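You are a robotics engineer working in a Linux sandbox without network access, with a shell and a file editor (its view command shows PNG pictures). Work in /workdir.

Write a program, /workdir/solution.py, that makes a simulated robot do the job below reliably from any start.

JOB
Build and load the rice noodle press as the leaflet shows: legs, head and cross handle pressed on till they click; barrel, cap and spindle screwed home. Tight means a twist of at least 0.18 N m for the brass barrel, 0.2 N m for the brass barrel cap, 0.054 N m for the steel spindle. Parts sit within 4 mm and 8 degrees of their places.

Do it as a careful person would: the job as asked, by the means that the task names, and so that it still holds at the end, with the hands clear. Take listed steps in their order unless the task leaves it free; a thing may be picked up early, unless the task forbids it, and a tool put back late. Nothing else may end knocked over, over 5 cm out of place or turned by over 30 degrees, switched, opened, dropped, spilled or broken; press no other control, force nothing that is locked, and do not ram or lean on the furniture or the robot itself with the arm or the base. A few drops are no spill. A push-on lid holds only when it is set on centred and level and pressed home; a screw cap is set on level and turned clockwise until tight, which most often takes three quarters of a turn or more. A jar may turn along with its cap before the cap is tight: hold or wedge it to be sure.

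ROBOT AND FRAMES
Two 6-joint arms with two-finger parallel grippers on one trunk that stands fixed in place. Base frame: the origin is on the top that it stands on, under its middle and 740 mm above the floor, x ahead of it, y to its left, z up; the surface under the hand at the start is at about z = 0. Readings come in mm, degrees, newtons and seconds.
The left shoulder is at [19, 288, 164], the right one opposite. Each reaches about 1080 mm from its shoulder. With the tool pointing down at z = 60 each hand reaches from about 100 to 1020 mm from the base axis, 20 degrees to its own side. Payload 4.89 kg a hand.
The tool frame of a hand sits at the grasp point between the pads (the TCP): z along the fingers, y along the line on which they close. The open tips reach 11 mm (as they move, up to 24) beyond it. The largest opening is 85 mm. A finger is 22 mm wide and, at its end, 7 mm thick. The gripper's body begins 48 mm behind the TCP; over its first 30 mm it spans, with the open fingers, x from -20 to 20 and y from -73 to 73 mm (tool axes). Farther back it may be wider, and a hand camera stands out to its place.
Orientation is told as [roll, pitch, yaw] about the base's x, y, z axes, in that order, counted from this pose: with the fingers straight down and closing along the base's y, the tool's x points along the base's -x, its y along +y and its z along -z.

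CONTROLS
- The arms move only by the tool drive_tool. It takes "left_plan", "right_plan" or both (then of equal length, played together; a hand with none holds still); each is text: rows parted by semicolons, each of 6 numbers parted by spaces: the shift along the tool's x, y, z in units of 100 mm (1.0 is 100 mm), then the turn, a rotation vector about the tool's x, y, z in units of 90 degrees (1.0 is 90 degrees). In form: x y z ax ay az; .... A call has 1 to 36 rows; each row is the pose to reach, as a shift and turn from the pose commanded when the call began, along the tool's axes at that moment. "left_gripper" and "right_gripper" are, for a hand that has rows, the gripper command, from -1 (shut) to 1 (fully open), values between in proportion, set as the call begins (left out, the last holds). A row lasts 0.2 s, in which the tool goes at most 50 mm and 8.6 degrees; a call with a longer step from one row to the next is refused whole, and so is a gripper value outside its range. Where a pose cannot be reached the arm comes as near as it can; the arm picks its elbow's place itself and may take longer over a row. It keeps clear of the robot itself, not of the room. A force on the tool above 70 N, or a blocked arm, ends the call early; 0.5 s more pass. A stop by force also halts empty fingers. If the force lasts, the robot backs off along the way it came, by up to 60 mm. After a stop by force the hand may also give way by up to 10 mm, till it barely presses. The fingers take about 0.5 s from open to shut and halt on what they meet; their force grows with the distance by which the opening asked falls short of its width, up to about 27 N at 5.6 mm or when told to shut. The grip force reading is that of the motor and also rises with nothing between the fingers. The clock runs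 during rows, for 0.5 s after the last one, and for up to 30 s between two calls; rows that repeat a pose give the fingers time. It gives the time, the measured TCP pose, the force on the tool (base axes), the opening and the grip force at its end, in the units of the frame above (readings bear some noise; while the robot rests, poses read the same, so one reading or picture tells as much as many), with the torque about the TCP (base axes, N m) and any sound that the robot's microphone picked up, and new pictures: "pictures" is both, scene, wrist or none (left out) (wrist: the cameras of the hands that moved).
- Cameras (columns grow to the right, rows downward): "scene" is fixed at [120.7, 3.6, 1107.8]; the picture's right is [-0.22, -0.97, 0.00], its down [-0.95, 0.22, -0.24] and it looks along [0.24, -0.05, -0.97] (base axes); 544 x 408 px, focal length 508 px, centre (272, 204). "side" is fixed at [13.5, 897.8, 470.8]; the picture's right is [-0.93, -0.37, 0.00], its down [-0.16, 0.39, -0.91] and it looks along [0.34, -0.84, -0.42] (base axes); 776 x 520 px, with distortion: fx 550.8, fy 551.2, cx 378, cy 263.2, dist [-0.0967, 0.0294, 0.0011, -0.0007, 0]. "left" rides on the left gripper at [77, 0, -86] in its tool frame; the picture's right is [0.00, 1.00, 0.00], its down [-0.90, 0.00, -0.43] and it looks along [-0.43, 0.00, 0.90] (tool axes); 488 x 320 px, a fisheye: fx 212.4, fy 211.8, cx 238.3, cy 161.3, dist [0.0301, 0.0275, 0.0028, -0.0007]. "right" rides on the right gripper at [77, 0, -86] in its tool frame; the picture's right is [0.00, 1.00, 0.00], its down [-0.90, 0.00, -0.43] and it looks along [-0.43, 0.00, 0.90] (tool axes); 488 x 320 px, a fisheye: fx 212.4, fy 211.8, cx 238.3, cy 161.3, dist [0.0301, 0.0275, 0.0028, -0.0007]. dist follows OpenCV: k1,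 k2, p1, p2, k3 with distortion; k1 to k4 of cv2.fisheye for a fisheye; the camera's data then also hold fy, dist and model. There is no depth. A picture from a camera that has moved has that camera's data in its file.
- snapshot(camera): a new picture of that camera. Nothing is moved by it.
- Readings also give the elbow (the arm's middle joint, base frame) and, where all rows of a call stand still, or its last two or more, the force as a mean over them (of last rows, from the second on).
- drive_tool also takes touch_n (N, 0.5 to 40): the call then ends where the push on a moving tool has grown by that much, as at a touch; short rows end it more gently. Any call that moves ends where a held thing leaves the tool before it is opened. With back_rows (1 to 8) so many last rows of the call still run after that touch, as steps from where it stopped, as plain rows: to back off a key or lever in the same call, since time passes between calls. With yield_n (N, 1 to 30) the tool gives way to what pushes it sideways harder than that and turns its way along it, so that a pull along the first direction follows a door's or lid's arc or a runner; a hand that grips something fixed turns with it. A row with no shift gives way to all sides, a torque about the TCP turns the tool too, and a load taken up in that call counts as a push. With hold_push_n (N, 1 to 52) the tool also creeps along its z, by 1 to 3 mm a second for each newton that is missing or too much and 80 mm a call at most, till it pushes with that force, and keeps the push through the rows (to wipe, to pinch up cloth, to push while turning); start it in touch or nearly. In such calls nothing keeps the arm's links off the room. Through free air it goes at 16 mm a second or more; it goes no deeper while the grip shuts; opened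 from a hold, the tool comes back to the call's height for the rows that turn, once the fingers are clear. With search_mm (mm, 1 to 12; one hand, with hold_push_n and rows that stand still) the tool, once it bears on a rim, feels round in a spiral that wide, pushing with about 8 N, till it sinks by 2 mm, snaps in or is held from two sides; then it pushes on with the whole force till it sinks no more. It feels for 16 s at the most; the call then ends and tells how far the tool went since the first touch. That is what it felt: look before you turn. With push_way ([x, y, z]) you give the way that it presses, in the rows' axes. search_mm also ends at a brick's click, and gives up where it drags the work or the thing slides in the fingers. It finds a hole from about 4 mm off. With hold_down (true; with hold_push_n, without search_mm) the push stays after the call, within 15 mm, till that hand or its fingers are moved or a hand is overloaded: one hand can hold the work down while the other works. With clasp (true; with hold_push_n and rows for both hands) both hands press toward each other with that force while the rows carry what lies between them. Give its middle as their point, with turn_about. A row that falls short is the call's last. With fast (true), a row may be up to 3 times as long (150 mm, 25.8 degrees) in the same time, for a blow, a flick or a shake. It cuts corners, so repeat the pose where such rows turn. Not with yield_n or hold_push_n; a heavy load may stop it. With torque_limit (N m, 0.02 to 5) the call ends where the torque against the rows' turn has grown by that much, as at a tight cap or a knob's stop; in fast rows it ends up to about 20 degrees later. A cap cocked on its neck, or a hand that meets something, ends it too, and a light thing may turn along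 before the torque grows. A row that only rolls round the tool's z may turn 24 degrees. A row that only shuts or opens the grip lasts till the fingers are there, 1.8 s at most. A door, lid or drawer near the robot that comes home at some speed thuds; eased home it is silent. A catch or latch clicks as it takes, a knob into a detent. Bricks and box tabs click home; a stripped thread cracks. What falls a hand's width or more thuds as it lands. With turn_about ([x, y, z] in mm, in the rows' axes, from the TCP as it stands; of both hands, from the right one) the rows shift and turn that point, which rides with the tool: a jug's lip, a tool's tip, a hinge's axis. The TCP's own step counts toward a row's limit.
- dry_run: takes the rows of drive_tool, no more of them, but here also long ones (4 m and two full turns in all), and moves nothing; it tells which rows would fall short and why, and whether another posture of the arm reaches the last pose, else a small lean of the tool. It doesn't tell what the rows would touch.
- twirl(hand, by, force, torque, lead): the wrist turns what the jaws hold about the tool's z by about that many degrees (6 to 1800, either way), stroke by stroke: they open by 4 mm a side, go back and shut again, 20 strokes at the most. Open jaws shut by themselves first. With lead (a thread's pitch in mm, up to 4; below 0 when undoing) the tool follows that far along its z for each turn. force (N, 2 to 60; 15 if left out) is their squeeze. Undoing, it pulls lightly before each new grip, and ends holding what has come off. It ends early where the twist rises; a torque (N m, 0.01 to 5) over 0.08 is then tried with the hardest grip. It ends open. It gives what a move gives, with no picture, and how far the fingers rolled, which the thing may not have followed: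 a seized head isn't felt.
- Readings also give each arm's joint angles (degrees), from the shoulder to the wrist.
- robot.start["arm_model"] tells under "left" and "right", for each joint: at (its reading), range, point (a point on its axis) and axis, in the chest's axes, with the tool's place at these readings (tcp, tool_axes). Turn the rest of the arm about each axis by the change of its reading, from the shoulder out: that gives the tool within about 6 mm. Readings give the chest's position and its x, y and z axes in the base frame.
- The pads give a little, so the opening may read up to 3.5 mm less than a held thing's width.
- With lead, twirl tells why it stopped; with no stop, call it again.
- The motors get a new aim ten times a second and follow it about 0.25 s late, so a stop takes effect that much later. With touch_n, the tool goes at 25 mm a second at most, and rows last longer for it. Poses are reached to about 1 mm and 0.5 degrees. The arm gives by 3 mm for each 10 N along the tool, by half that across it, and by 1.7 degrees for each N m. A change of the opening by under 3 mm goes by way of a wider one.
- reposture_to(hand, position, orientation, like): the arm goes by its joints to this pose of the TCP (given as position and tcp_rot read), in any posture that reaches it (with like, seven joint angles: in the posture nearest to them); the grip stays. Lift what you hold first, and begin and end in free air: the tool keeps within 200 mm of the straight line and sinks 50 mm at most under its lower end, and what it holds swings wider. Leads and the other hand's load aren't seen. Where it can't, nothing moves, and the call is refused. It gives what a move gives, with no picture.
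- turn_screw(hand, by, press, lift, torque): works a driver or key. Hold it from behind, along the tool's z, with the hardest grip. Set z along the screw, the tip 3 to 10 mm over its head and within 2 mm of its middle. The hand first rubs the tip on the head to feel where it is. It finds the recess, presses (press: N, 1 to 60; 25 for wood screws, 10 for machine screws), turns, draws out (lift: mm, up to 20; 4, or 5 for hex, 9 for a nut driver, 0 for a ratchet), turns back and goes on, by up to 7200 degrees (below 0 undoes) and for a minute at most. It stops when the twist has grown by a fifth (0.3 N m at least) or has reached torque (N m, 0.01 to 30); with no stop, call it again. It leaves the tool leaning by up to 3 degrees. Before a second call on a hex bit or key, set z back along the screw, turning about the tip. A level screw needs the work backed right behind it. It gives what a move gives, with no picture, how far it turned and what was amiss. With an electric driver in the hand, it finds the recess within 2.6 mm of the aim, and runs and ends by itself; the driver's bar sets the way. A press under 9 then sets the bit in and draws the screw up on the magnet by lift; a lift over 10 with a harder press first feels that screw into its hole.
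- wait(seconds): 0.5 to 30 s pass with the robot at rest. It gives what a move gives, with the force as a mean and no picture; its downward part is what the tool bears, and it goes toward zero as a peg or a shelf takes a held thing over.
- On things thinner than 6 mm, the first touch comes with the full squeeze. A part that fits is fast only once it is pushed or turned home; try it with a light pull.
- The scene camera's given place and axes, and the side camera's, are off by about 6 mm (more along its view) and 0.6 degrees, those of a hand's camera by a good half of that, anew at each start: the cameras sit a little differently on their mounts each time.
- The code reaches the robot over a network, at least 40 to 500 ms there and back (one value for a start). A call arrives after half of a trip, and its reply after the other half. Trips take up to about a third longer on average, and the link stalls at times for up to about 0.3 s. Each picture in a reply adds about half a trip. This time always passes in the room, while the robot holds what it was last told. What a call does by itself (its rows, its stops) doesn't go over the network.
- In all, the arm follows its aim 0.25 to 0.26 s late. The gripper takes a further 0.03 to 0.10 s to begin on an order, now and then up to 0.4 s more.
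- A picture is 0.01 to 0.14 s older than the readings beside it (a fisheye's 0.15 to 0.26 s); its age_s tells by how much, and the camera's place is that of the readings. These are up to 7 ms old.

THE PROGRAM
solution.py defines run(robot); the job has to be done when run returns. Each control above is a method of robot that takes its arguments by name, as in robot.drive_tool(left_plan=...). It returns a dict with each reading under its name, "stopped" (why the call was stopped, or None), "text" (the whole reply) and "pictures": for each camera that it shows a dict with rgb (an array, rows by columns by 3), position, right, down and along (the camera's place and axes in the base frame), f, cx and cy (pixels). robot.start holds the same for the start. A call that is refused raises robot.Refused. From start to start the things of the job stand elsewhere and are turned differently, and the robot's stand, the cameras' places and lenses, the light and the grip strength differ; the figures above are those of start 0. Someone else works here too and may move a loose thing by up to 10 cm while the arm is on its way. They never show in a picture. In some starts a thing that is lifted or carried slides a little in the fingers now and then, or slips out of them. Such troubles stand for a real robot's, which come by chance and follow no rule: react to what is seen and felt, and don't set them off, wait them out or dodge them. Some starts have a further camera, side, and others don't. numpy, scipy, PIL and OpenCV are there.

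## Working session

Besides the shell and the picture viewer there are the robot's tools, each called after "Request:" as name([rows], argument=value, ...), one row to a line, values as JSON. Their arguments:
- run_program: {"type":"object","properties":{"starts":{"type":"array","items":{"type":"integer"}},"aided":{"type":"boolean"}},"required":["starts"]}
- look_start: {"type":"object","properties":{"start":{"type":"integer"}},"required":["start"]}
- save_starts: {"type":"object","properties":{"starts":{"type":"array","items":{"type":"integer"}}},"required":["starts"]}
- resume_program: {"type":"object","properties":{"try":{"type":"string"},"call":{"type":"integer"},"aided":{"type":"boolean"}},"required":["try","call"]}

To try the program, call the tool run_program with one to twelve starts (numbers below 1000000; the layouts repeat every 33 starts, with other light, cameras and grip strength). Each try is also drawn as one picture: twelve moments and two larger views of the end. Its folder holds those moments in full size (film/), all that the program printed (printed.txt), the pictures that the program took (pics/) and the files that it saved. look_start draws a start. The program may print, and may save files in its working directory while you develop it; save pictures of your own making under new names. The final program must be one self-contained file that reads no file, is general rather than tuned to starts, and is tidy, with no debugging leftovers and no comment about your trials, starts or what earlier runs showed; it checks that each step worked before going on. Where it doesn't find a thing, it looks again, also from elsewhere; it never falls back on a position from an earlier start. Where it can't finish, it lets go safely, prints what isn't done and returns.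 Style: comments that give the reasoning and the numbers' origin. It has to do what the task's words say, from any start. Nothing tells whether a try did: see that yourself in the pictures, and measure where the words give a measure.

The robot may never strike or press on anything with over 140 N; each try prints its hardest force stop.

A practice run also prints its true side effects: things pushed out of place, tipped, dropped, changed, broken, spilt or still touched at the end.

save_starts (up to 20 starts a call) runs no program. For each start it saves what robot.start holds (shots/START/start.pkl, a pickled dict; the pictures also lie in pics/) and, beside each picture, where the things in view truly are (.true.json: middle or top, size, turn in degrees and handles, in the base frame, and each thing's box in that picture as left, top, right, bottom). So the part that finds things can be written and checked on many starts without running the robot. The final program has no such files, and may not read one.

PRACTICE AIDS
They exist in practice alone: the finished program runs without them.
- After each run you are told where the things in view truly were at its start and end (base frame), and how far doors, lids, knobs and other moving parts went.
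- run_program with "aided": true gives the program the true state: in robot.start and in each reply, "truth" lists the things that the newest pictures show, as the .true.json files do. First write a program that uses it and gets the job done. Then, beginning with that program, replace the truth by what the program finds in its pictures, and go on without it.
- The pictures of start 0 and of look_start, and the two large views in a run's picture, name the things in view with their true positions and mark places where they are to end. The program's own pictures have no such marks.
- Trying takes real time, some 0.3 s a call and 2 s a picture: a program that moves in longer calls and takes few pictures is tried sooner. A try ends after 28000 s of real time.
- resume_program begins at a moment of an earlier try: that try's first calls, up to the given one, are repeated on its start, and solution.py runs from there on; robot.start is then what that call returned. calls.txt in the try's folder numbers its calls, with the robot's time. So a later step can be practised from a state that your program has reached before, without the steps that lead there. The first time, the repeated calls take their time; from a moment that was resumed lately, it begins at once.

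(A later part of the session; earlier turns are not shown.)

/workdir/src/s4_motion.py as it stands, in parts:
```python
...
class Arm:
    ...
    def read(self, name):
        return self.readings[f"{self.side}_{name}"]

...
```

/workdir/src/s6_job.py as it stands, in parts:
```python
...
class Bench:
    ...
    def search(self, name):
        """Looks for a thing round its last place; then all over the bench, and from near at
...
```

```bash
cd /workdir
cat > /tmp/st.py <<'EOF'
import sys,re,collections,numpy as np
S=collections.defaultdict(collections.Counter)
for run in sys.argv[1:]:
    calls=[]; stage=''
    for l in open(f'{run}/log.txt'):
        if l[0]=='#':
            m=re.search(r"heard: ([^'\"]*)",l); w=[x.strip() for x in m.group(1).split(',')] if m else []
            p=re.search(r'\| \[([^\]]*)\] \[([^\]]*)\]',l)
            calls.append(('touch_n' in l,''.join({'snap':'+','pop':'-'}.get(x,'') for x in w),p and [float(v) for v in p.group(2).split(',')]))
        elif ' seated ' in l: stage=l.split('] ')[1].split(' err')[0].replace('seated ','')[:4]; calls=[]
        elif ' press [' in l and len(calls)>=4:
            p=np.array([float(v) for v in re.search(r'press \[([^\]]*)\]',l).group(1).split()]); f=float(re.search(r'press \[[^\]]*\] ([0-9.]+)',l).group(1))
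            kind='top' if p[2]>100 else 'pin' if p[2]>81.9 else 'spoke'
            lean=np.hypot(*calls[-2][2][:2])>5
            pre=''.join(c[1] for c in calls[:-2]); a,b=calls[-2][1],calls[-1][1]; t=a+b; net=t.count('+')-t.count('-')
            S[(kind,f,'lean' if lean else 'flat')]['n']+=1
            S[(kind,f,'lean' if lean else 'flat')]['quiet' if not t else 'gain' if net>0 else 'loss' if net<0 else 'even']+=1
            if pre: S[('travel',stage)][pre]+=1
            calls=[]
for k in sorted(S,key=str): print(k,dict(S[k]))
EOF
python3 /tmp/st.py runs/03[2345]_start*
```

```text
('pin', 4.5, 'flat') {'n': 434, 'gain': 255, 'quiet': 138, 'loss': 28, 'even': 13}
('pin', 4.5, 'lean') {'n': 71, 'loss': 11, 'quiet': 48, 'gain': 9, 'even': 3}
('pin', 7.0, 'flat') {'n': 128, 'quiet': 72, 'gain': 52, 'loss': 1, 'even': 3}
('pin', 7.0, 'lean') {'n': 22, 'gain': 8, 'quiet': 10, 'loss': 2, 'even': 2}
('spoke', 4.5, 'flat') {'n': 204, 'gain': 85, 'loss': 5, 'quiet': 113, 'even': 1}
('spoke', 4.5, 'lean') {'n': 214, 'gain': 54, 'quiet': 153, 'even': 4, 'loss': 3}
('spoke', 7.0, 'flat') {'n': 45, 'gain': 10, 'quiet': 32, 'loss': 2, 'even': 1}
('spoke', 7.0, 'lean') {'n': 33, 'quiet': 28, 'loss': 1, 'gain': 4}
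('top', 4.0, 'flat') {'n': 2, 'quiet': 2}
('top', 4.0, 'lean') {'n': 1, 'quiet': 1}
('top', 4.5, 'flat') {'n': 16, 'quiet': 12, 'gain': 4}
('top', 7.0, 'flat') {'n': 5, 'quiet': 5}
('travel', 'barr') {'--++': 1}
('travel', 'cap') {'+': 2}
('travel', 'hand') {'--': 2, '---': 2, '-+-': 1}
('travel', 'spin') {'--': 1, '+': 1, '++': 1}
```

```bash
cd /workdir; cat > /tmp/hp.py <<'EOF'
import sys,re
for run in sys.argv[1:]:
    L=open(f'{run}/log.txt').read().split('\n')
    ks=[i for i,l in enumerate(L) if l.startswith('*') and 'seated handle' in l]
    if not ks: continue
    k=ks[0]; j=max(i for i in range(k) if L[i].startswith('*') and ' load ' in L[i]); out=[]
    for l in L[j:k]:
        if l[0:1]=='#':
            m=re.search(r"heard: ([^'\"]*)",l); w=''.join({'snap':'+','pop':'-'}.get(x.strip(),'') for x in m.group(1).split(',')) if m else ''
            kind='S' if 'search_mm' in l else 'T'+re.search(r'touch_n=([0-9.]+)',l).group(1) if 'touch_n' in l else 'G' if '_gripper' in l else 'm' if 'drive' in l else 'p'
            F=re.search(r'F\[([^\]]*)\]',l); z=re.search(r'\| \[([^\]]*)\]',l)
            out.append(kind+w+(f"[z{float(z.group(1).split(',')[2]):.1f} F{F.group(1)}]" if kind in('T12','S') else ''))
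        elif ' lower ' in l: out.append('<'+l.split('xyz')[1].split('clicked')[0].strip()+'>')
    print(run[5:].replace('start',''),re.search(r'err\[[^\]]*\]',L[j]).group(0) if 'err' in L[j] else '',' '.join(out))
EOF
python3 /tmp/hp.py runs/03[456]_start* | cut -c1-200
```

```text
034_38 err[-1.   0.7 -1. ] m T4 m T12[z237.1 F-0.5, 0.2, 0.8] S+[z227.7 F1.0, -0.2, 1.7] <[ 1.5 -0.8  0.7]> G m p
034_44 err[ 1.3 -0.4 -0.2] m T4 m m m T12----[z226.7 F1.3, -3.8, 5.0] <[ 0.5 -1.2 -0.2]> G++ m p
034_48 err[ 0.3 -0.3 -1. ] m T4 m m m T12+--[z226.8 F-0.2, -1.1, 0.2] <[ 0.3 -0.3  0.3]> G+++ m p
034_51 err[ 0.8  1.3 -1.4] m T4 m m T12[z236.3 F-0.7, 0.4, 1.0] S+[z226.8 F-0.7, 0.4, 1.4] <[ 1.   2.4 -0.1]> G m p
034_52 err[-0.4 -0.3  0.6] m T4 T12+----[z225.8 F3.8, -2.2, 4.2] <[-0.9 -0.6 -1.6]> G+ m p
034_54 err[-0.4  0.2 -0.4] m T4 m m T12+[z227.8 F-4.1, 3.7, 4.2] <[-0.5 -0.2  0.2]> G m p
034_56 err[-0.6 -0.7  0.1] m T4 m m m T12---[z228.0 F-2.4, -0.9, 2.1] <[-1.4  1.7  0.9]> G++ m p
034_59 err[ 0.6  1.4 -0.9] m T4 m m m T12[z227.9 F3.1, 4.5, 6.5] <[1.3 0.3 0.5]> G m p
034_60 err[-1.   0.9 -0.4] m T4 m T12+[z227.0 F0.2, 4.0, 4.1] <[-0.1  1.6 -0.6]> G m p
034_64 err[ 0.1  0.9 -1.1] m T4 m T12+[z227.3 F-3.8, 2.4, 4.2] <[-0.8  1.4 -0.2]> G m p
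034_65 err[ 0.3  1.2 -0.3] m T4 m m m T12[z232.7 F-3.4, 0.7, 1.5] S+[z224.2 F0.5, 0.0, 0.7] <[-2.3 -0.2 -2.7]> G m p
035_47 err[-0.6  0.3 -0.1] m T4 m m m T12+[z228.1 F-0.3, 0.1, -0.5] <[0.2 0.1 0.5]> G m p
035_63 err[-0.1 -0.2 -1. ] m T4 m T12+----[z227.1 F1.9, 3.4, 6.7] <[ 0.6  0.3 -0.2]> G++ m p
035_66 err[ 0.5 -0.1 -0.3] m T4 m m m T12-+---[z227.2 F1.6, 2.9, 7.2] <[0.8 0.5 0.3]> G++ m p
035_67 err[ 0.2 -0.2 -0.9] m T4 T12[z234.1 F-0.3, -0.6, 0.0] S+[z226.5 F1.6, 0.4, 0.2] <[ 1.6 -1.9 -0.1]> G m p
035_68 err[ 0.3 -0.3 -0. ] m T4 m m m T12[z236.5 F-2.4, 0.6, 0.7] S+[z228.0 F1.0, -0.8, 0.6] <[-1.8 -1.5  0.8]> G m p
035_69 err[ 0.4  0.9 -1.3] m T4 m m m T12+---[z221.6 F-1.4, -2.3, 6.5] <[ 0.   0.3 -0.3]> G++- m p
035_74 err[-0.9  1.  -1. ] m T4 m m T12+[z227.5 F-2.8, 3.6, 5.7] <[-1.4  1.6  0.6]> G m p
035_82 err[ 0.2  1.1 -1.8] m T4 m m m T12-+---[z226.3 F1.9, 2.0, 3.2] <[ 1.5  0.7 -1.1]> G+ m p
035_84 err[-0.2  1.  -1.6] m T4 m m m T12-+--[z227.2 F-3.0, 2.1, 4.1] <[ 0.6 -0.8 -0.3]> G++- m p
035_86 err[ 0.3  0.  -0.1] m T4 m m m T12+[z227.9 F2.1, 0.8, 7.6] <[1.5 0.8 0.7]> G m p
035_90 err[-0.4 -1.  -0.3] m T4 m T12+[z227.5 F2.3, 1.8, 6.3] <[1.  0.1 0.1]> G m p
036_100 err[ 0.6 -0.  -0.6] m T4 m m m T12+[z227.2 F-4.3, 1.1, 7.5] <[-0.6  1.  -0.4]> G m p
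036_101 err[ 0.5  1.3 -1.9] m T4 m m m T12[z233.2 F-3.7, 1.4, -0.9] S+--[z225.6 F-0.5, -1.1, 0.5] <[-2.1  1.5 -1.3]> G m p
036_102 err[ 1.2  0.3 -2.3] m T4 m m m T12[z221.8 F-0.4, 3.3, 10.1] <[-0.2  1.5 -0.2]> G m p
036_103 err[ 0.2  0.8 -1.4] m T4 m T12+----[z227.0 F-3.2, 1.9, 7.6] <[-1.2  0.8 -0.1]> G++ m p
036_104 err[-0.2  0.5 -0.9] m T4 m T12+[z227.6 F-2.9, 1.9, 7.6] <[-0.4 -0.1  0.1]> G m p
036_105 err[ 0.1  1.3 -1.2] m T4 m m m T12[z236.1 F-0.2, -0.1, 0.2] S+[z226.9 F0.0, -0.8, 1.1] <[-2.8  1.8  0.3]> G m p
036_106 err[ 0.1 -0.9  0.6] m T4 T12[z235.7 F-1.8, 0.0, -0.3] S+[z228.2 F-0.5, -0.2, 0.6] <[-1.7 -0.7  0.5]> G m p
036_108 err[ 0.8  0.5 -0.8] m T4 T12+[z229.3 F1.2, 0.3, 7.2] <[-0.1  0.4  0.5]> G m p
036_109 err[ 0.2  0.4 -0.4] m T4 m T12----[z234.4 F-3.0, -0.4, 0.3] S++[z227.6 F0.4, -0.2, 0.0] <[-1.5  1.7  0.2]> G++ m p
036_111 err[ 0.2  1.5 -0.1] m T4 m m T12[z236.4 F0.4, -0.5, -0.2] S+[z226.6 F-0.3, 2.5, -0.2] <[-1.8  2.6 -0.3]> G m p
036_47 err[ 0.1  0.2 -0.6] m T4 m m m T12+[z227.9 F-0.8, 0.3, 0.3] <[-1.5  0.3  0.8]> G m p
036_63 err[-0.5 -0.3 -0.1] m T4 m T12+[z227.4 F-4.2, 1.7, 7.3] <[-1.   0.3 -0.2]> G m p
```

```bash
cd /workdir; ls; wc -l src/*; cat dev/build.sh
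```

```text
dev
pics
runs
shots
solution.py
src
start0
truth.py
   227 src/s1_geometry.py
   221 src/s2_shapes.py
   453 src/s3_vision.py
   337 src/s4_motion.py
   210 src/s5_planning.py
   699 src/s6_job.py
  2147 total
#!/bin/bash
# usage: build.sh main.py [modules...]
cd /workdir; m=$1; shift
if [ $# -eq 0 ]; then cat src/s*.py > solution.py; else for k in "$@"; do cat src/s$k*.py; done > solution.py; fi
[ -n "$m" ] && [ "$m" != "-" ] && cat $m >> solution.py
python3 -c "import ast;ast.parse(open('/workdir/solution.py').read())" && wc -l solution.py; date
```

```bash
cd /workdir; cat src/s6_job.py
```

```text
# ---------------------------------------------------------------------------------- the bench

# Tool place, pitch and yaw for the right hand's first look round; the left hand's are mirrored.
# The last two turn the camera about, which shows up the error of its mount.
SURVEY = [((440, -325, 260), 5, 0), ((370, -320, 220), 30, 0), ((350, -220, 220), 30, 0),
          ((420, -200, 250), 0, 0), ((350, -110, 220), 30, 0), ((400, -60, 250), 0, 0),
          ((330, -60, 160), -10, -70), ((330, -60, 160), 10, 130)]
LEGS = ("leg 1", "leg 2", "leg 3")
# The boards have holders for these parts; they are looked for there first.
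POSTS = [(name, "left board", holder @ shift(0, 0, POST_LEVELS["leg"])) for name, holder in zip(LEGS, HOLDERS)] \
    + [(name, "right board", post @ shift(0, 0, POST_LEVELS[name]))
       for name, post in (("disc", DISC_POST), ("handle", HANDLE_POST))]
LEAFLET_ORDER = (*LEGS, "dish", "head", "disc", "barrel", "dough", "piston", "cap", "spindle", "handle")


def kind_of(name):
    return "leg" if name in LEGS else name


class Bench:
    """Keeps track of where things are, by looking with the hands' cameras."""

    def __init__(self, robot):
        self.room, self.readings = Room(), dict(robot.start, clicked=0)
        self.things = self.room.things
        self.arms = [Arm(robot, side, self.room, self.readings) for side in SIDES]
        self.arms[0].other, self.arms[1].other = self.arms[::-1]
        self.built = {}  # the parts in the press, with their poses on the base
        self.doubted, self.fallen = set(), set()
        self.overview = []

    def others(self, name):
        return [thing for other, thing in self.things.items() if other not in self.doubted | {name}]

    def sweep(self, offset=0 * Z):
        views = []
        for arm in self.arms[::-1]:
            for place, pitch, yaw in SURVEY:
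                mirror = MIRROR[arm.side]
                pose = tool_pose((place + offset) * mirror, 0, pitch, yaw * mirror[1])
                joints = solve_arm(arm.side, pose)
                if joints is None:
                    continue
                slack, things, _ = arm.clearance(joints, FULL_OPEN, planning=True)
                if slack[0] > 0 and things[0] > 25:
                    views.append(arm.look_from(pose))
        return views

    def votes(self, views, centre=400 * X, reach=900.0):
        """Votes over the table round a centre, and how likely a thing is at each of their places."""
        low = np.maximum(centre - reach, (30, self.room.right_edge, 0))
        high = np.minimum(centre + reach, (BACK_WALL, self.room.left_edge + 80, 0))
        votes = Votes(views, (*low[:2], 3), (*high[:2], 88), 4)
        places = votes.points[1]
        # Close to the wall or the leaflet, pale votes are most likely their own.
        return votes, np.clip(self.room.fixed_distance(places) / 30 - 0.3, 0, 1) \
            * (places[..., 1] < self.room.left_edge + 10) * (foot_distance(places) > FOOT_RADIUS)

    def survey(self):
        views = self.overview = self.sweep()
        for arm in self.arms:
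            learn_table_colour([view for view in views if view.camera is arm.camera])
        self.room.right_edge, self.room.left_edge = table_edges(views)
        leaflet = find("leaflet", Votes(views, (400, -480, 10), (760, 480, 270), 12), [])
        if leaflet:
            self.things["leaflet"] = leaflet
        # The base and the boards are plain enough to be found with the cameras as given. Fitted in
        # all views at once, they show the error of the mounts; then they are found anew.
        for least in (0.1, FAIR_SCORE):
            votes, allowed = self.votes(views)
            y = votes.points[0, ..., 1]
            found = {name: find(name, votes, self.others(name), allowed * side, least=least)
                     for name, side in (("base", True), ("left board", y > 0), ("right board", y < 0))}
            adjust([thing for thing in found.values() if thing], views,
                   cameras=[arm.camera for arm in self.arms], blurs=(4, 2, 1, 0.6))
        for name, thing in found.items():
            self.take_note(name, thing)
        for name, board, post in POSTS:
            if board in self.things:
                thing = Thing(kind_of(name), self.things[board].pose @ post)
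                thing.views, near = list(views), nearest_views(thing, views, 4)
                adjust([thing], near, self.others(name))
                if rate(thing, near, self.others(name)) > FAIR_SCORE:
                    self.take_note(name, thing)
        # Large and distinct parts first, so that their votes don't mislead the search for the rest.
        for name in ("head", "dish", "barrel", "cap", "disc", "handle", "piston", "dough", "spindle", *LEGS):
            if name not in self.things:
                self.take_note(name, find(kind_of(name), votes, self.others(name), allowed))

    def take_note(self, name, thing):
        """Keeps a thing's new pose, or with None comes to doubt the old. Returns which it was."""
        if thing is None:
            self.doubted.add(name)
            return False
        self.doubted.discard(name)
        old = self.things.get(name)
        if name == "base" and old:  # keep the sockets' numbers
            change = yaw_of(inverse(old.pose) @ thing.pose)
            thing.pose = thing.pose @ turn((wrap(change, 120) - change) * Z)
            for part, place in self.built.items():
                self.things[part].pose = thing.pose @ place
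        elif thing.kind in ("barrel", "dough", "piston") and tilt_of(thing.pose) > 45:
            # The ends look alike. What has toppled points away from where it stood, or from the
            # board over whose edge it went.
            stood = old or self.things.get("left board" if thing.centre[1] > 0 else "right board", thing)
            top = old.pose[:3, 2] if old and tilt_of(old.pose) > 45 else thing.centre - stood.centre
            if thing.pose[:3, 2] @ (top * (X + Y)) < 0:
                thing.pose = end_over_end(thing)
        self.things[name] = thing
        return True

    def look_at(self, target, views=(), distance=205.0, along=None):
        """A new view of the target from another direction than these views have, in a list."""
        seen_from = [unit(target - view.eye) for view in views]
        arms = [arm for arm in self.arms if arm.load] or self.arms
        choices = [(*arm.viewpoint(target, seen_from, distance, along), arm) for arm in arms]
        _, pose, arm = min(choices, key=lambda choice: choice[0])
        return [] if pose is None else [arm.look_from(pose)]

    def search_round(self, name, centre, reach, rounds):
        """Looks for a thing round a point, from two new sides in each round."""
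        views = []
        for k in range(rounds):
            for _ in range(2):
                views += self.look_at(centre * (X + Y) + 20 * Z, views, 175 + reach / 2 + 40 * k)
            votes, allowed = self.votes(views, centre, reach + 60 * k)
            if views and self.take_note(name, find(kind_of(name), votes, self.others(name), allowed,
                                                   name in self.fallen)):
                return True
        return False

    def search(self, name):
        """Looks for a thing round its last place; then all over the bench, and from near at
        whatever has its colour there."""
        kind, old, tried = kind_of(name), self.things.get(name), []
        if old and self.search_round(name, old.centre, 130 + old.radius, 2):
            return
        for offset in (0 * Z, np.array([40, -50, 30]), np.array([-20, 50, -20])):
            votes, allowed = self.votes(self.sweep(offset) if old or offset.any() else self.overview)
            if self.take_note(name, find(kind, votes, self.others(name), allowed, name in self.fallen)):
                return
            seeds = votes.seeds(kind, resting_poses(kind, name in self.fallen), allowed, self.others(name))
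            new = (seed for seed in seeds if all(gap(seed.pose, pose) > 70 for pose in tried))
            for seed in itertools.islice(new, 3):
                tried.append(seed.pose)
                if self.search_round(name, seed.centre, 40 + seed.radius, 1):
                    return
        raise Lost(f"the {name} is nowhere to be seen")

    def clear_doubts(self):
        for name in sorted(self.doubted, key=lambda name: (name not in FIXTURES, name)):
            self.search(name)

    def inspect(self, name):
        """Two near views from different sides tell how a leaning or lying part really lies."""
        thing, views = self.things[name], []
        for _ in range(2):
            views += self.look_at(thing.centre, views)
        if views:
            votes, allowed = self.votes(views, thing.centre, thing.radius + 30)
            fits = [fit_from(thing, views, self.others(name)),
                    find(thing.kind, votes, self.others(name), allowed, name in self.fallen)]
            if name in LEGS and tilt_of(thing.pose) > 45:  # only its thicker pin clicks into the base
                fits.append(fit_from(Thing("leg", end_over_end(fits[0])), views, self.others(name)))
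            fits = [fit for fit in fits if fit is not None and fit.score > FAIR_SCORE]
            if self.take_note(name, max(fits, key=lambda fit: fit.weight, default=None)):
                if name == "handle":
                    self.find_socket()
                if name == "barrel" and tilt_of(self.things[name].pose) > 45:
                    self.find_top()
        self.things[name].inspected = True

    def find_top(self):
        """Only the barrel's top takes the cap, and a fall may have turned it end over end."""
        barrel = self.things["barrel"]
        aside = unit(np.cross(Z, barrel.pose[:3, 2]))
        views = [view for way in (0.45, 0, -0.45)
                 for view in self.look_at(barrel.centre, distance=185, along=way * aside - Z)]
        adjust([barrel], views, self.others("barrel"), blurs=(1.0, 0.6))
        if sum(rib_offsets(barrel, views)) < -0.15:
            barrel.pose = end_over_end(barrel)

    def find_socket(self):
        """The handle's outline hardly tells which way up it lies; the dark socket in its foot does,
        seen from either side of the bar. If that shows nowhere, it is underneath."""
        handle, others = self.things["handle"], self.others("handle")
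        bar = handle.pose[:3, 0]
        aside, level = unit(np.cross(Z, bar)), shift(handle.centre)
        level[:3, :3] = np.array([bar, aside, np.cross(bar, aside)]).T
        views = [view for way in (aside, -aside) for view in self.look_at(handle.centre, along=way - Z)]
        trials = [Thing("handle", level @ turn(roll * X) @ shift(-handle.high / 2 * Z))
                  for roll in (0, 90, 180, 270)]
        for trial in trials:
            trial.play, trial.views = np.diag([2, 2, 2, 1, 1, 3]), views + handle.views
            adjust([trial], views + nearest_views(trial, handle.views, 2), others)
        # A true socket gives 0.05 or more in each view that faces it; plain brass hardly ever does.
        darkness = [min(socket_darkness(trial, views), default=0) for trial in trials]
        self.things["handle"] = trials[np.argmax([0.03, *darkness[1:]])]

    def as_seen(self, name, view):
        """The thing as this view alone places it, within a few mm of where it was; or None if
        too little of it would show."""
        thing, others = self.things[name], self.others(name)
        scans = scans_of(thing, [view], others, 2)
        if not scans or scans[0].count < 25 or scans[0].share < (0.25 if thing.kind in FIXTURES else 0.45):
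            return None
        trial = Thing(thing.kind, thing.pose)
        slide(trial, [view], others, grid(6, 6, 0, 2))
        adjust([trial], [view], others, blurs=(1.5, 0.7))
        rate(trial, [view], others)
        return trial

    def confirm(self, name, view):
        """Refines a thing's pose with a new view, or comes to doubt it. While it hasn't moved, the
        older views still hold."""
        thing, others, trial = self.things[name], self.others(name), self.as_seen(name, view)
        if trial is None:
            return
        still = Thing(thing.kind, thing.pose)
        still.play, still.views, still.inspected = thing.play, [view, *thing.views], thing.inspected
        adjust([still], [view] + nearest_views(still, thing.views, 2), others, blurs=(1.0, 0.6))
        trial.play, trial.views = thing.play, [view]
        best = still if rate(still, [view], others) > 0.75 * trial.score else trial
        self.take_note(name, best if best.score > POOR_SCORE else None)

    def has_gone(self, name, view):
        trial = self.as_seen(name, view)
        return trial is not None and trial.score < NO_SCORE

    def check_neighbours(self, name, view):
        """Anything near enough to have been moved into the hand's way has to be where it was."""
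        thing = self.things[name]
        for other, neighbour in list(self.things.items()):
            apart = np.linalg.norm(neighbour.centre - thing.centre) - neighbour.radius - thing.radius
            if other not in (name, "leaflet", *self.built) and apart < 130 and self.has_gone(other, view):
                self.doubted.add(other)

    def fit_load(self, arm, view):
        """Measures how the part sits in the fingers, and returns whether the view shows that. The
        pads centre it between them; along them it is off a little, unless it has slid or swung."""
        thing, others = self.things[arm.load], self.others(arm.load)
        closing, axis = arm.pose[:3, 1], thing.pose[:3, 0 if arm.width == BAR_WIDTH else 2]
        pivot = apply(arm.pose, (0, 0, tip_reach(arm.opening) - 6))
        axes = np.array([unit(np.cross(closing, axis)), closing, axis])
        moves = np.block([[axes, np.zeros((3, 3))],
                          [np.radians(np.cross(axes, thing.centre - pivot)), axes]]).T
        steps = np.array(list(itertools.product(range(-6, 7, 2), [0], range(-8, 7, 2), [0],
                                                range(-9, 10, 3), [0]))) @ moves.T
        spin = 1.0 * (thing.kind in ("head", "handle", "dish"))
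        nod = 3 if thing.kind == "dish" else 0.4  # only pinched at its wall

        def fitted(trial, spreads):
            trial.play = moves * spreads
            adjust([trial], [view], others)
            rate(trial, [view], others)
            return trial

        sway = 0.6 if thing.kind == "barrel" else 1.5  # its foot hardly shows against the brass disc
        best = firm = fitted(Thing(thing.kind, thing.pose), (1, 0.3, 0.5, nod, sway, 2 * spin))
        for sinks, swings in (((0,), (0,)), ((0, 12, 24, 36), range(-45, 46, 15))):
            trials = [Thing(thing.kind, moved(thing.pose, pivot, np.r_[-sink * axis, swing * closing]))
                      for sink in sinks if sink < 0.6 * thing.high[2] for swing in swings]
            for trial in sorted(trials, key=lambda trial: -slide(trial, [view], others, steps))[:3]:
< truncated lines 266-415 >
...lf.seats(name)
            costs = place_costs(arm, name, [base @ other for other in seats], inverse(arm.hold), True)
            if np.isinf(costs).all():
                raise Trouble(f"the {name} can't be put in as it is held")
            seat = seats[np.argmin(costs + [0.2 * turn_between(seat, other) for other in seats])]
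        raise Trouble("the press is not where it was seen")

    def lower(self, arm, seated):
        """Lowers the part until it touches or is as deep as the fingers can take it. If it bears
        on the rim, it feels for the hole. Returns whether it is in."""
        kind = kind_of(arm.load)
        goal = seated[2, 3] + let_go_height(kind, inverse(arm.hold)) - PARTS[kind].seat
        touch, slack = 12 if kind in CLICKERS else 4, 6 if kind == "dish" else 3
        arm.line(shift(0, 0, goal - 3 - arm.pose[2, 3]) @ arm.aim, 0.06, touch_n=touch)
        if arm.pose[2, 3] > goal + slack and kind != "dish":
            arm.drive([arm.aim] * 3, hold_push_n=max(touch, 9), search_mm=3.5, push_way=arm.downward)
            if kind == "barrel":  # if it has given way in the fingers, it would topple off the rim
                self.fit_load(arm, arm.look())
                barrel = self.things[kind].pose
                if tilt_of(barrel) > 5 or barrel[2, 3] > PARTS[kind].rim - 0.5:
                    return False
        self.check_hold(arm)
        return arm.pose[2, 3] < goal + slack

    def put_in(self, name):
        """One go at bringing a part from the bench into its place. Returns whether it is there."""
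        plan, in_press = self.take(name)
        arm = plan.arm
        if not in_press:
            return self.set_aside(arm, plan.place)
        seat = self.nearest_seat(name, plan.place)
        for _ in range(3):
            if self.lower(arm, self.bring(arm, name, seat)):
                break
            seat = self.nearest_seat(name, self.things[name].pose)
            arm.line(shift(0, 0, 30) @ arm.aim, 0.2)
        else:
            return self.set_aside(arm)
        if name in THREADS:
            return self.check_seated(name, self.screw_home(arm, name))
        self.let_go(arm)
        return self.check_seated(name)

    def nearest_seat(self, name, pose):
        on_base = inverse(self.things["base"].pose) @ pose
        return min(self.seats(name), key=lambda seat: turn_between(seat, on_base))

    def set_aside(self, arm, place=None):
        """Puts the held part down on a free spot."""
        name, tool = arm.load, inverse(arm.hold)
        for places in handier_places(self.room, name) if place is None else ():
            places += [shift(0, 0, 10) @ other for other in places]  # should the fingers reach lower
            costs = place_costs(arm, name, places, tool, False)
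            if np.isfinite(costs).any():
                place = places[np.argmin(costs + [5 * other[2, 3] for other in places])]
                break
        if place is None:
            raise Trouble(f"there is no room to put the {name} down")
        arm.travel(shift(0, 0, 60) @ place @ tool)
        self.check_hold(arm)
        self.fit_load(arm, arm.look())
        arm.line(shift(0, 0, 15) @ place @ inverse(arm.hold), 0.3)
        arm.line(shift(0, 0, -22) @ arm.aim, 0.06, touch_n=3)
        self.let_go(arm)
        self.doubted.add(name)
        return False

    def check_seated(self, name, fast=True):
        """Looks whether the part that was let go at the press sits in its place. If it doesn't, it
        is noted where it is, or as lost. One that isn't fast counts as lying loose there."""
        views = [arm.look() for arm in self.arms if not arm.parked]
        if any(self.has_gone("base", view) for view in views):
            self.search("base")
        last, kind, others = self.things[name], kind_of(name), self.others(name)
        seat = self.nearest_seat(name, last.pose)
        place = self.things["base"].pose @ seat
        # Their mates centre most parts, and one that isn't in stands 7 mm higher at the least.
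        within, slant = (6.5, 14) if kind == "dough" else (5, 9) if kind in SUNK else (4.5, 6)
        if kind == "dish":  # nothing centres it, so it is measured finely, from two sides
            views, within = views + self.look_at(place[:3, 3], views), min(3.5, 2.6 + 0.3 * self.goes)
        if kind == "dough" and all(angle_between(view.eye - place[:3, 3], Z) > 20 for view in views):
            views += self.look_at(place[:3, 3] + 60 * Z, along=-Z)
        for attempt in range(4):
            seated = Thing(kind, place)
            seated.play = np.diag([2, 2, 2, 2, 2, 4])
            slide(seated, views, others, grid(yaw=20 * (kind == "handle")))
            adjust([seated], views, others)
            sits = rate(seated, views, others) > POOR_SCORE and tilt_of(seated.pose) < slant \
                and gap(seated.pose, place) < within
            best = seated
            if not sits or seated.score < 1.5 * FAIR_SCORE or not fast:
                tries = [Thing(kind, pose) for pose in caught_poses(last, place)]
                for near in sorted(tries, key=lambda near: -slide(near, views, others, grid(8, 8, 8)))[:3]:
                    near.play = LOOSE
                    adjust([near], views, others)
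                    if rate(near, views, others) > FAIR_SCORE and near.weight > 1.3 * best.weight + 10:
                        best, sits = near, gap(near.pose, place) < within and tilt_of(near.pose) < slant
            if sits and fast:
                self.things[name], self.built[name] = Thing(kind, place), seat
                return True
            if best.score > FAIR_SCORE and len(views) > 1:
                self.things[name], best.play, best.inspected, best.views = best, LOOSE, True, views
                if attempt > 1 or kind not in SUNK or gap(best.pose, place) > 45 or tilt_of(best.pose) > 22:
                    return False
                self.press(best.centre + best.high[2] / 2 * Z, 0, 4)  # it may just have caught on a rim
                views = []
            views += self.look_at(seated.centre, views)
        self.mislay(name)
        return False

    def mislay(self, name):
        """The part has fallen; it will be looked for from the spot under its last place."""
        thing = self.things[name]
        thing.pose = shift(0, 0, -lowest(thing)) @ thing.pose
        self.doubted.add(name)
        self.fallen.add(name)

    def screwing_pose(self, arm, name, axis):
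        """The arm and the tool's pose, on the seated part, from which a whole stroke is free."""
        part, choices = PARTS[name], []
        for other in self.arms:
            starts = [axis @ grasp_pose(name, Grasp(part.holds[0], azimuth, 0, 0))
                      for azimuth in range(0, 360, 15)]
            ways = [[shift(0, 0, 60) @ start] + [start @ turn(a * Z) for a in np.linspace(0, STROKE + 20, 7)]
                    for start in starts]
            costs = ways_cost(other, ways, part.width + 10, (name,)) + 30 * (other is not arm)
            choices.append((costs.min(), other, starts[costs.argmin()]))
        cost, arm, start = min(choices, key=lambda choice: choice[0])
        if np.isinf(cost):
            raise Trouble(f"there is no room to turn the {name}")
        return arm, start

    def screw_home(self, arm, name):
        """Starts the thread as the part is held, then turns it stroke by stroke. Returns whether it
        came tight at the thread's end; if it jams before, it is turned out again."""
        part, thread, pose = PARTS[name], THREADS[name], self.things[name].pose
        middle = (pose[:2, 3] + self.things["base"].pose[:2, 3]) / 2
        travel, turned, tight = 360 * thread.turns, 0.0, False
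        rows = [pose @ turn(-angle * Z) @ inverse(pose) @ arm.aim
                for angle in np.linspace(0, FIRST_STROKE, 11)[1:]]
        if np.isfinite(ways_cost(arm, [[arm.aim, *rows[3::3]]], part.width, (name,), 0)[0]):
            arm.drive(rows, hold_push_n=4, push_way=arm.downward)
            turned = FIRST_STROKE
        turner, home = self.screwing_pose(arm, name, shift(*middle, part.seat))
        if turner is not arm or angle_between(arm.aim[:3, 2], -Z) > 4:
            self.let_go(arm)
            turner.travel(shift(0, 0, HOVER) @ home, part.width + GAPE)
            turner.line(shift(0, 0, (travel - turned) * thread.pitch / 360) @ home, 0.2, touch_n=6)
        arm, arm.load = turner, None

        def stroke(angle, squeeze):
            """Takes a new grip and turns; returns the twist at the end, or None with no grip."""
            start = shift(0, 0, max(0, travel - turned) * thread.pitch / 360) @ home
            start = start @ turn(max(0, -angle) * Z)
            arm.set_opening(part.width + 9)
            back = (solve_arm(arm.side, start)[5] - arm.joints[5]) * MIRROR[arm.side][1]
            arm.roll(back, arm.aim[2, 3] - start[2, 3])
            if gap(arm.aim, start) > 2 or turn_between(start, arm.aim) > 1:
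                arm.line(start, 0.2, rest=0)
            arm.settle(start)
            arm.set_opening(part.width - squeeze)
            if not self.holds(arm, part.width):
                return None
            arm.roll(angle, angle * thread.pitch / 360 + 1)  # 1 mm more keeps a push of 3 N on it
            return arm.twist(thread.tight / 2)

        while turned < 1.6 * travel and not tight:
            angle = np.clip(abs(travel + 30 - turned), 50, STROKE)
            # The twist sags by a fifth before it is read. Short of a wide margin, the last strokes
            # are made with the whole squeeze.
            squeeze, margin = (thread.squeeze, 0.06) if turned < travel else (8, 0.015)
            twist = stroke(angle, squeeze)
            if twist is None:
                break
            tight, turned = twist > thread.tight + margin, turned + angle
        while tight and 0 < turned < 0.7 * travel and stroke(-STROKE, 8) is not None:
            turned -= STROKE
        self.things[name].pose = shift(*middle, part.seat + max(0, travel - turned) * thread.pitch / 360)
        arm.set_opening(part.width + 10)
        arm.back_off()
        return tight and turned > 0.7 * travel

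    def press(self, point, opening, force):
        """Presses down on a point with the finger tips; slowly, as the stop takes 0.25 s."""
        choices = []
        for arm in self.arms:
            for lean in (0, 12, 24, 36) if opening == 0 else (0,):
                tools = pointing_poses(point, opening, lean)
                ways = [[shift(0, 0, 4 + lean / 4) @ tool, shift(0, 0, 15) @ tool @ shift(0, 0, -35)]
                        for tool in tools]
                costs = ways_cost(arm, ways, opening) + lean
                for k in np.flatnonzero(np.isfinite(costs)):
                    far = np.abs(solve_arm(arm.side, ways[k][1]) - arm.joints).max()
                    choices.append((costs[k] + far / 4, arm, ways[k]))
                if np.isfinite(costs).any():
                    break
        if not choices:
            return
        _, arm, (near, away) = min(choices, key=lambda choice: choice[0])
        try:
            arm.travel(away, opening)
        except Blocked:
            return
        arm.line(near, 0.3)
        # Driven straight down, the yielding arm shoves outward with a quarter of its push.
        inward = unit((SHOULDER * MIRROR[arm.side] - point) * (X + Y))
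        arm.line(shift(14 * (0.17 * inward - Z)) @ near, 0.02, touch_n=force)
        arm.line(away, 0.3)

    def press_joints(self, rounds, check_all=False):
        """A push of 2 N from the side undoes a clicked joint, so screwing undoes most of them.
        Each takes again at about 5 N, but only if that goes straight through it. They are pressed
        in turn until the count says that all hold, or, as a snap may go unheard, until two
        rounds have undone none. Returns whether it came to that."""
        joints = [name for name in self.built if kind_of(name) in CLICKERS]
        spots = [apply(self.things[name].pose, self.things[name].high * Z) for name in joints]
        if "head" in joints:  # on its spokes
            spots[3:4] = [apply(self.things["head"].pose @ spoke, (50, 0, 8.7)) for spoke in SPOKES[::-1]]
        quiet = 0
        for k, spot in enumerate(spots * rounds):
            clicked = self.readings["clicked"] = min(self.readings["clicked"], len(joints))
            if clicked == len(joints) and k >= 6 * check_all or quiet == 2 * len(spots):
                return True
            self.press(spot, 0, 7 if k // len(spots) % 2 else 4.5)
            quiet = quiet + 1 if self.readings["clicked"] >= clicked else 0
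        return self.readings["clicked"] >= len(joints)

    def free_hands(self, name, slipped):
        """After a go at a part has gone wrong: empties the hands and finds out where the part is.
        Returns whether it happens to sit in its place."""
        for arm in self.arms:
            arm.aim = arm.pose
        arm = next((arm for arm in self.arms if arm.load), None)
        if arm is None:
            self.doubted.add(name)
            return False
        arm.load = None if slipped else name
        if arm.pose[2, 3] < 300:
            arm.line(shift(0, 0, 30) @ arm.aim, 0.3)
        if not slipped:
            return self.set_aside(arm)
        if np.hypot(*(self.things[name].centre - self.things["base"].centre)[:2]) < 90:
            arm.set_opening(FULL_OPEN)
            return self.check_seated(name, name not in THREADS)
        self.mislay(name)
        return False

    def fit_part(self, name):
        trouble = None
        for self.goes in range(8):
            try:
                if trouble and self.free_hands(name, isinstance(trouble, Slipped)):
                    return
                trouble = None
                if self.put_in(name):
                    return
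            except Lost:
                raise
            except Trouble as latest:
                trouble = latest
        raise trouble or Trouble(f"the {name} would not go into its place")

    def build(self):
        self.survey()
        for name in LEAFLET_ORDER:
            self.fit_part(name)
            if name != "handle":
                self.press_joints(2)
        if not self.press_joints(12, check_all=True):
            raise Trouble("a clicked joint keeps coming loose")


def run(robot):
    job = Job(robot)
    try:
        job.build()
    except Exception as trouble:  # whatever it is, the hands are to be left empty and clear
        missing = [name for name in LEAFLET_ORDER if name not in job.built]
        print(f"Not done: {trouble}. Not yet in the press: {', '.join(missing) or 'nothing'}.")
        with contextlib.suppress(Trouble):
            if any(arm.load for arm in job.arms):
                job.free_hands(missing[0], isinstance(trouble, Slipped))
    for arm in job.arms:
        with contextlib.suppress(Trouble):
            arm.park()
```

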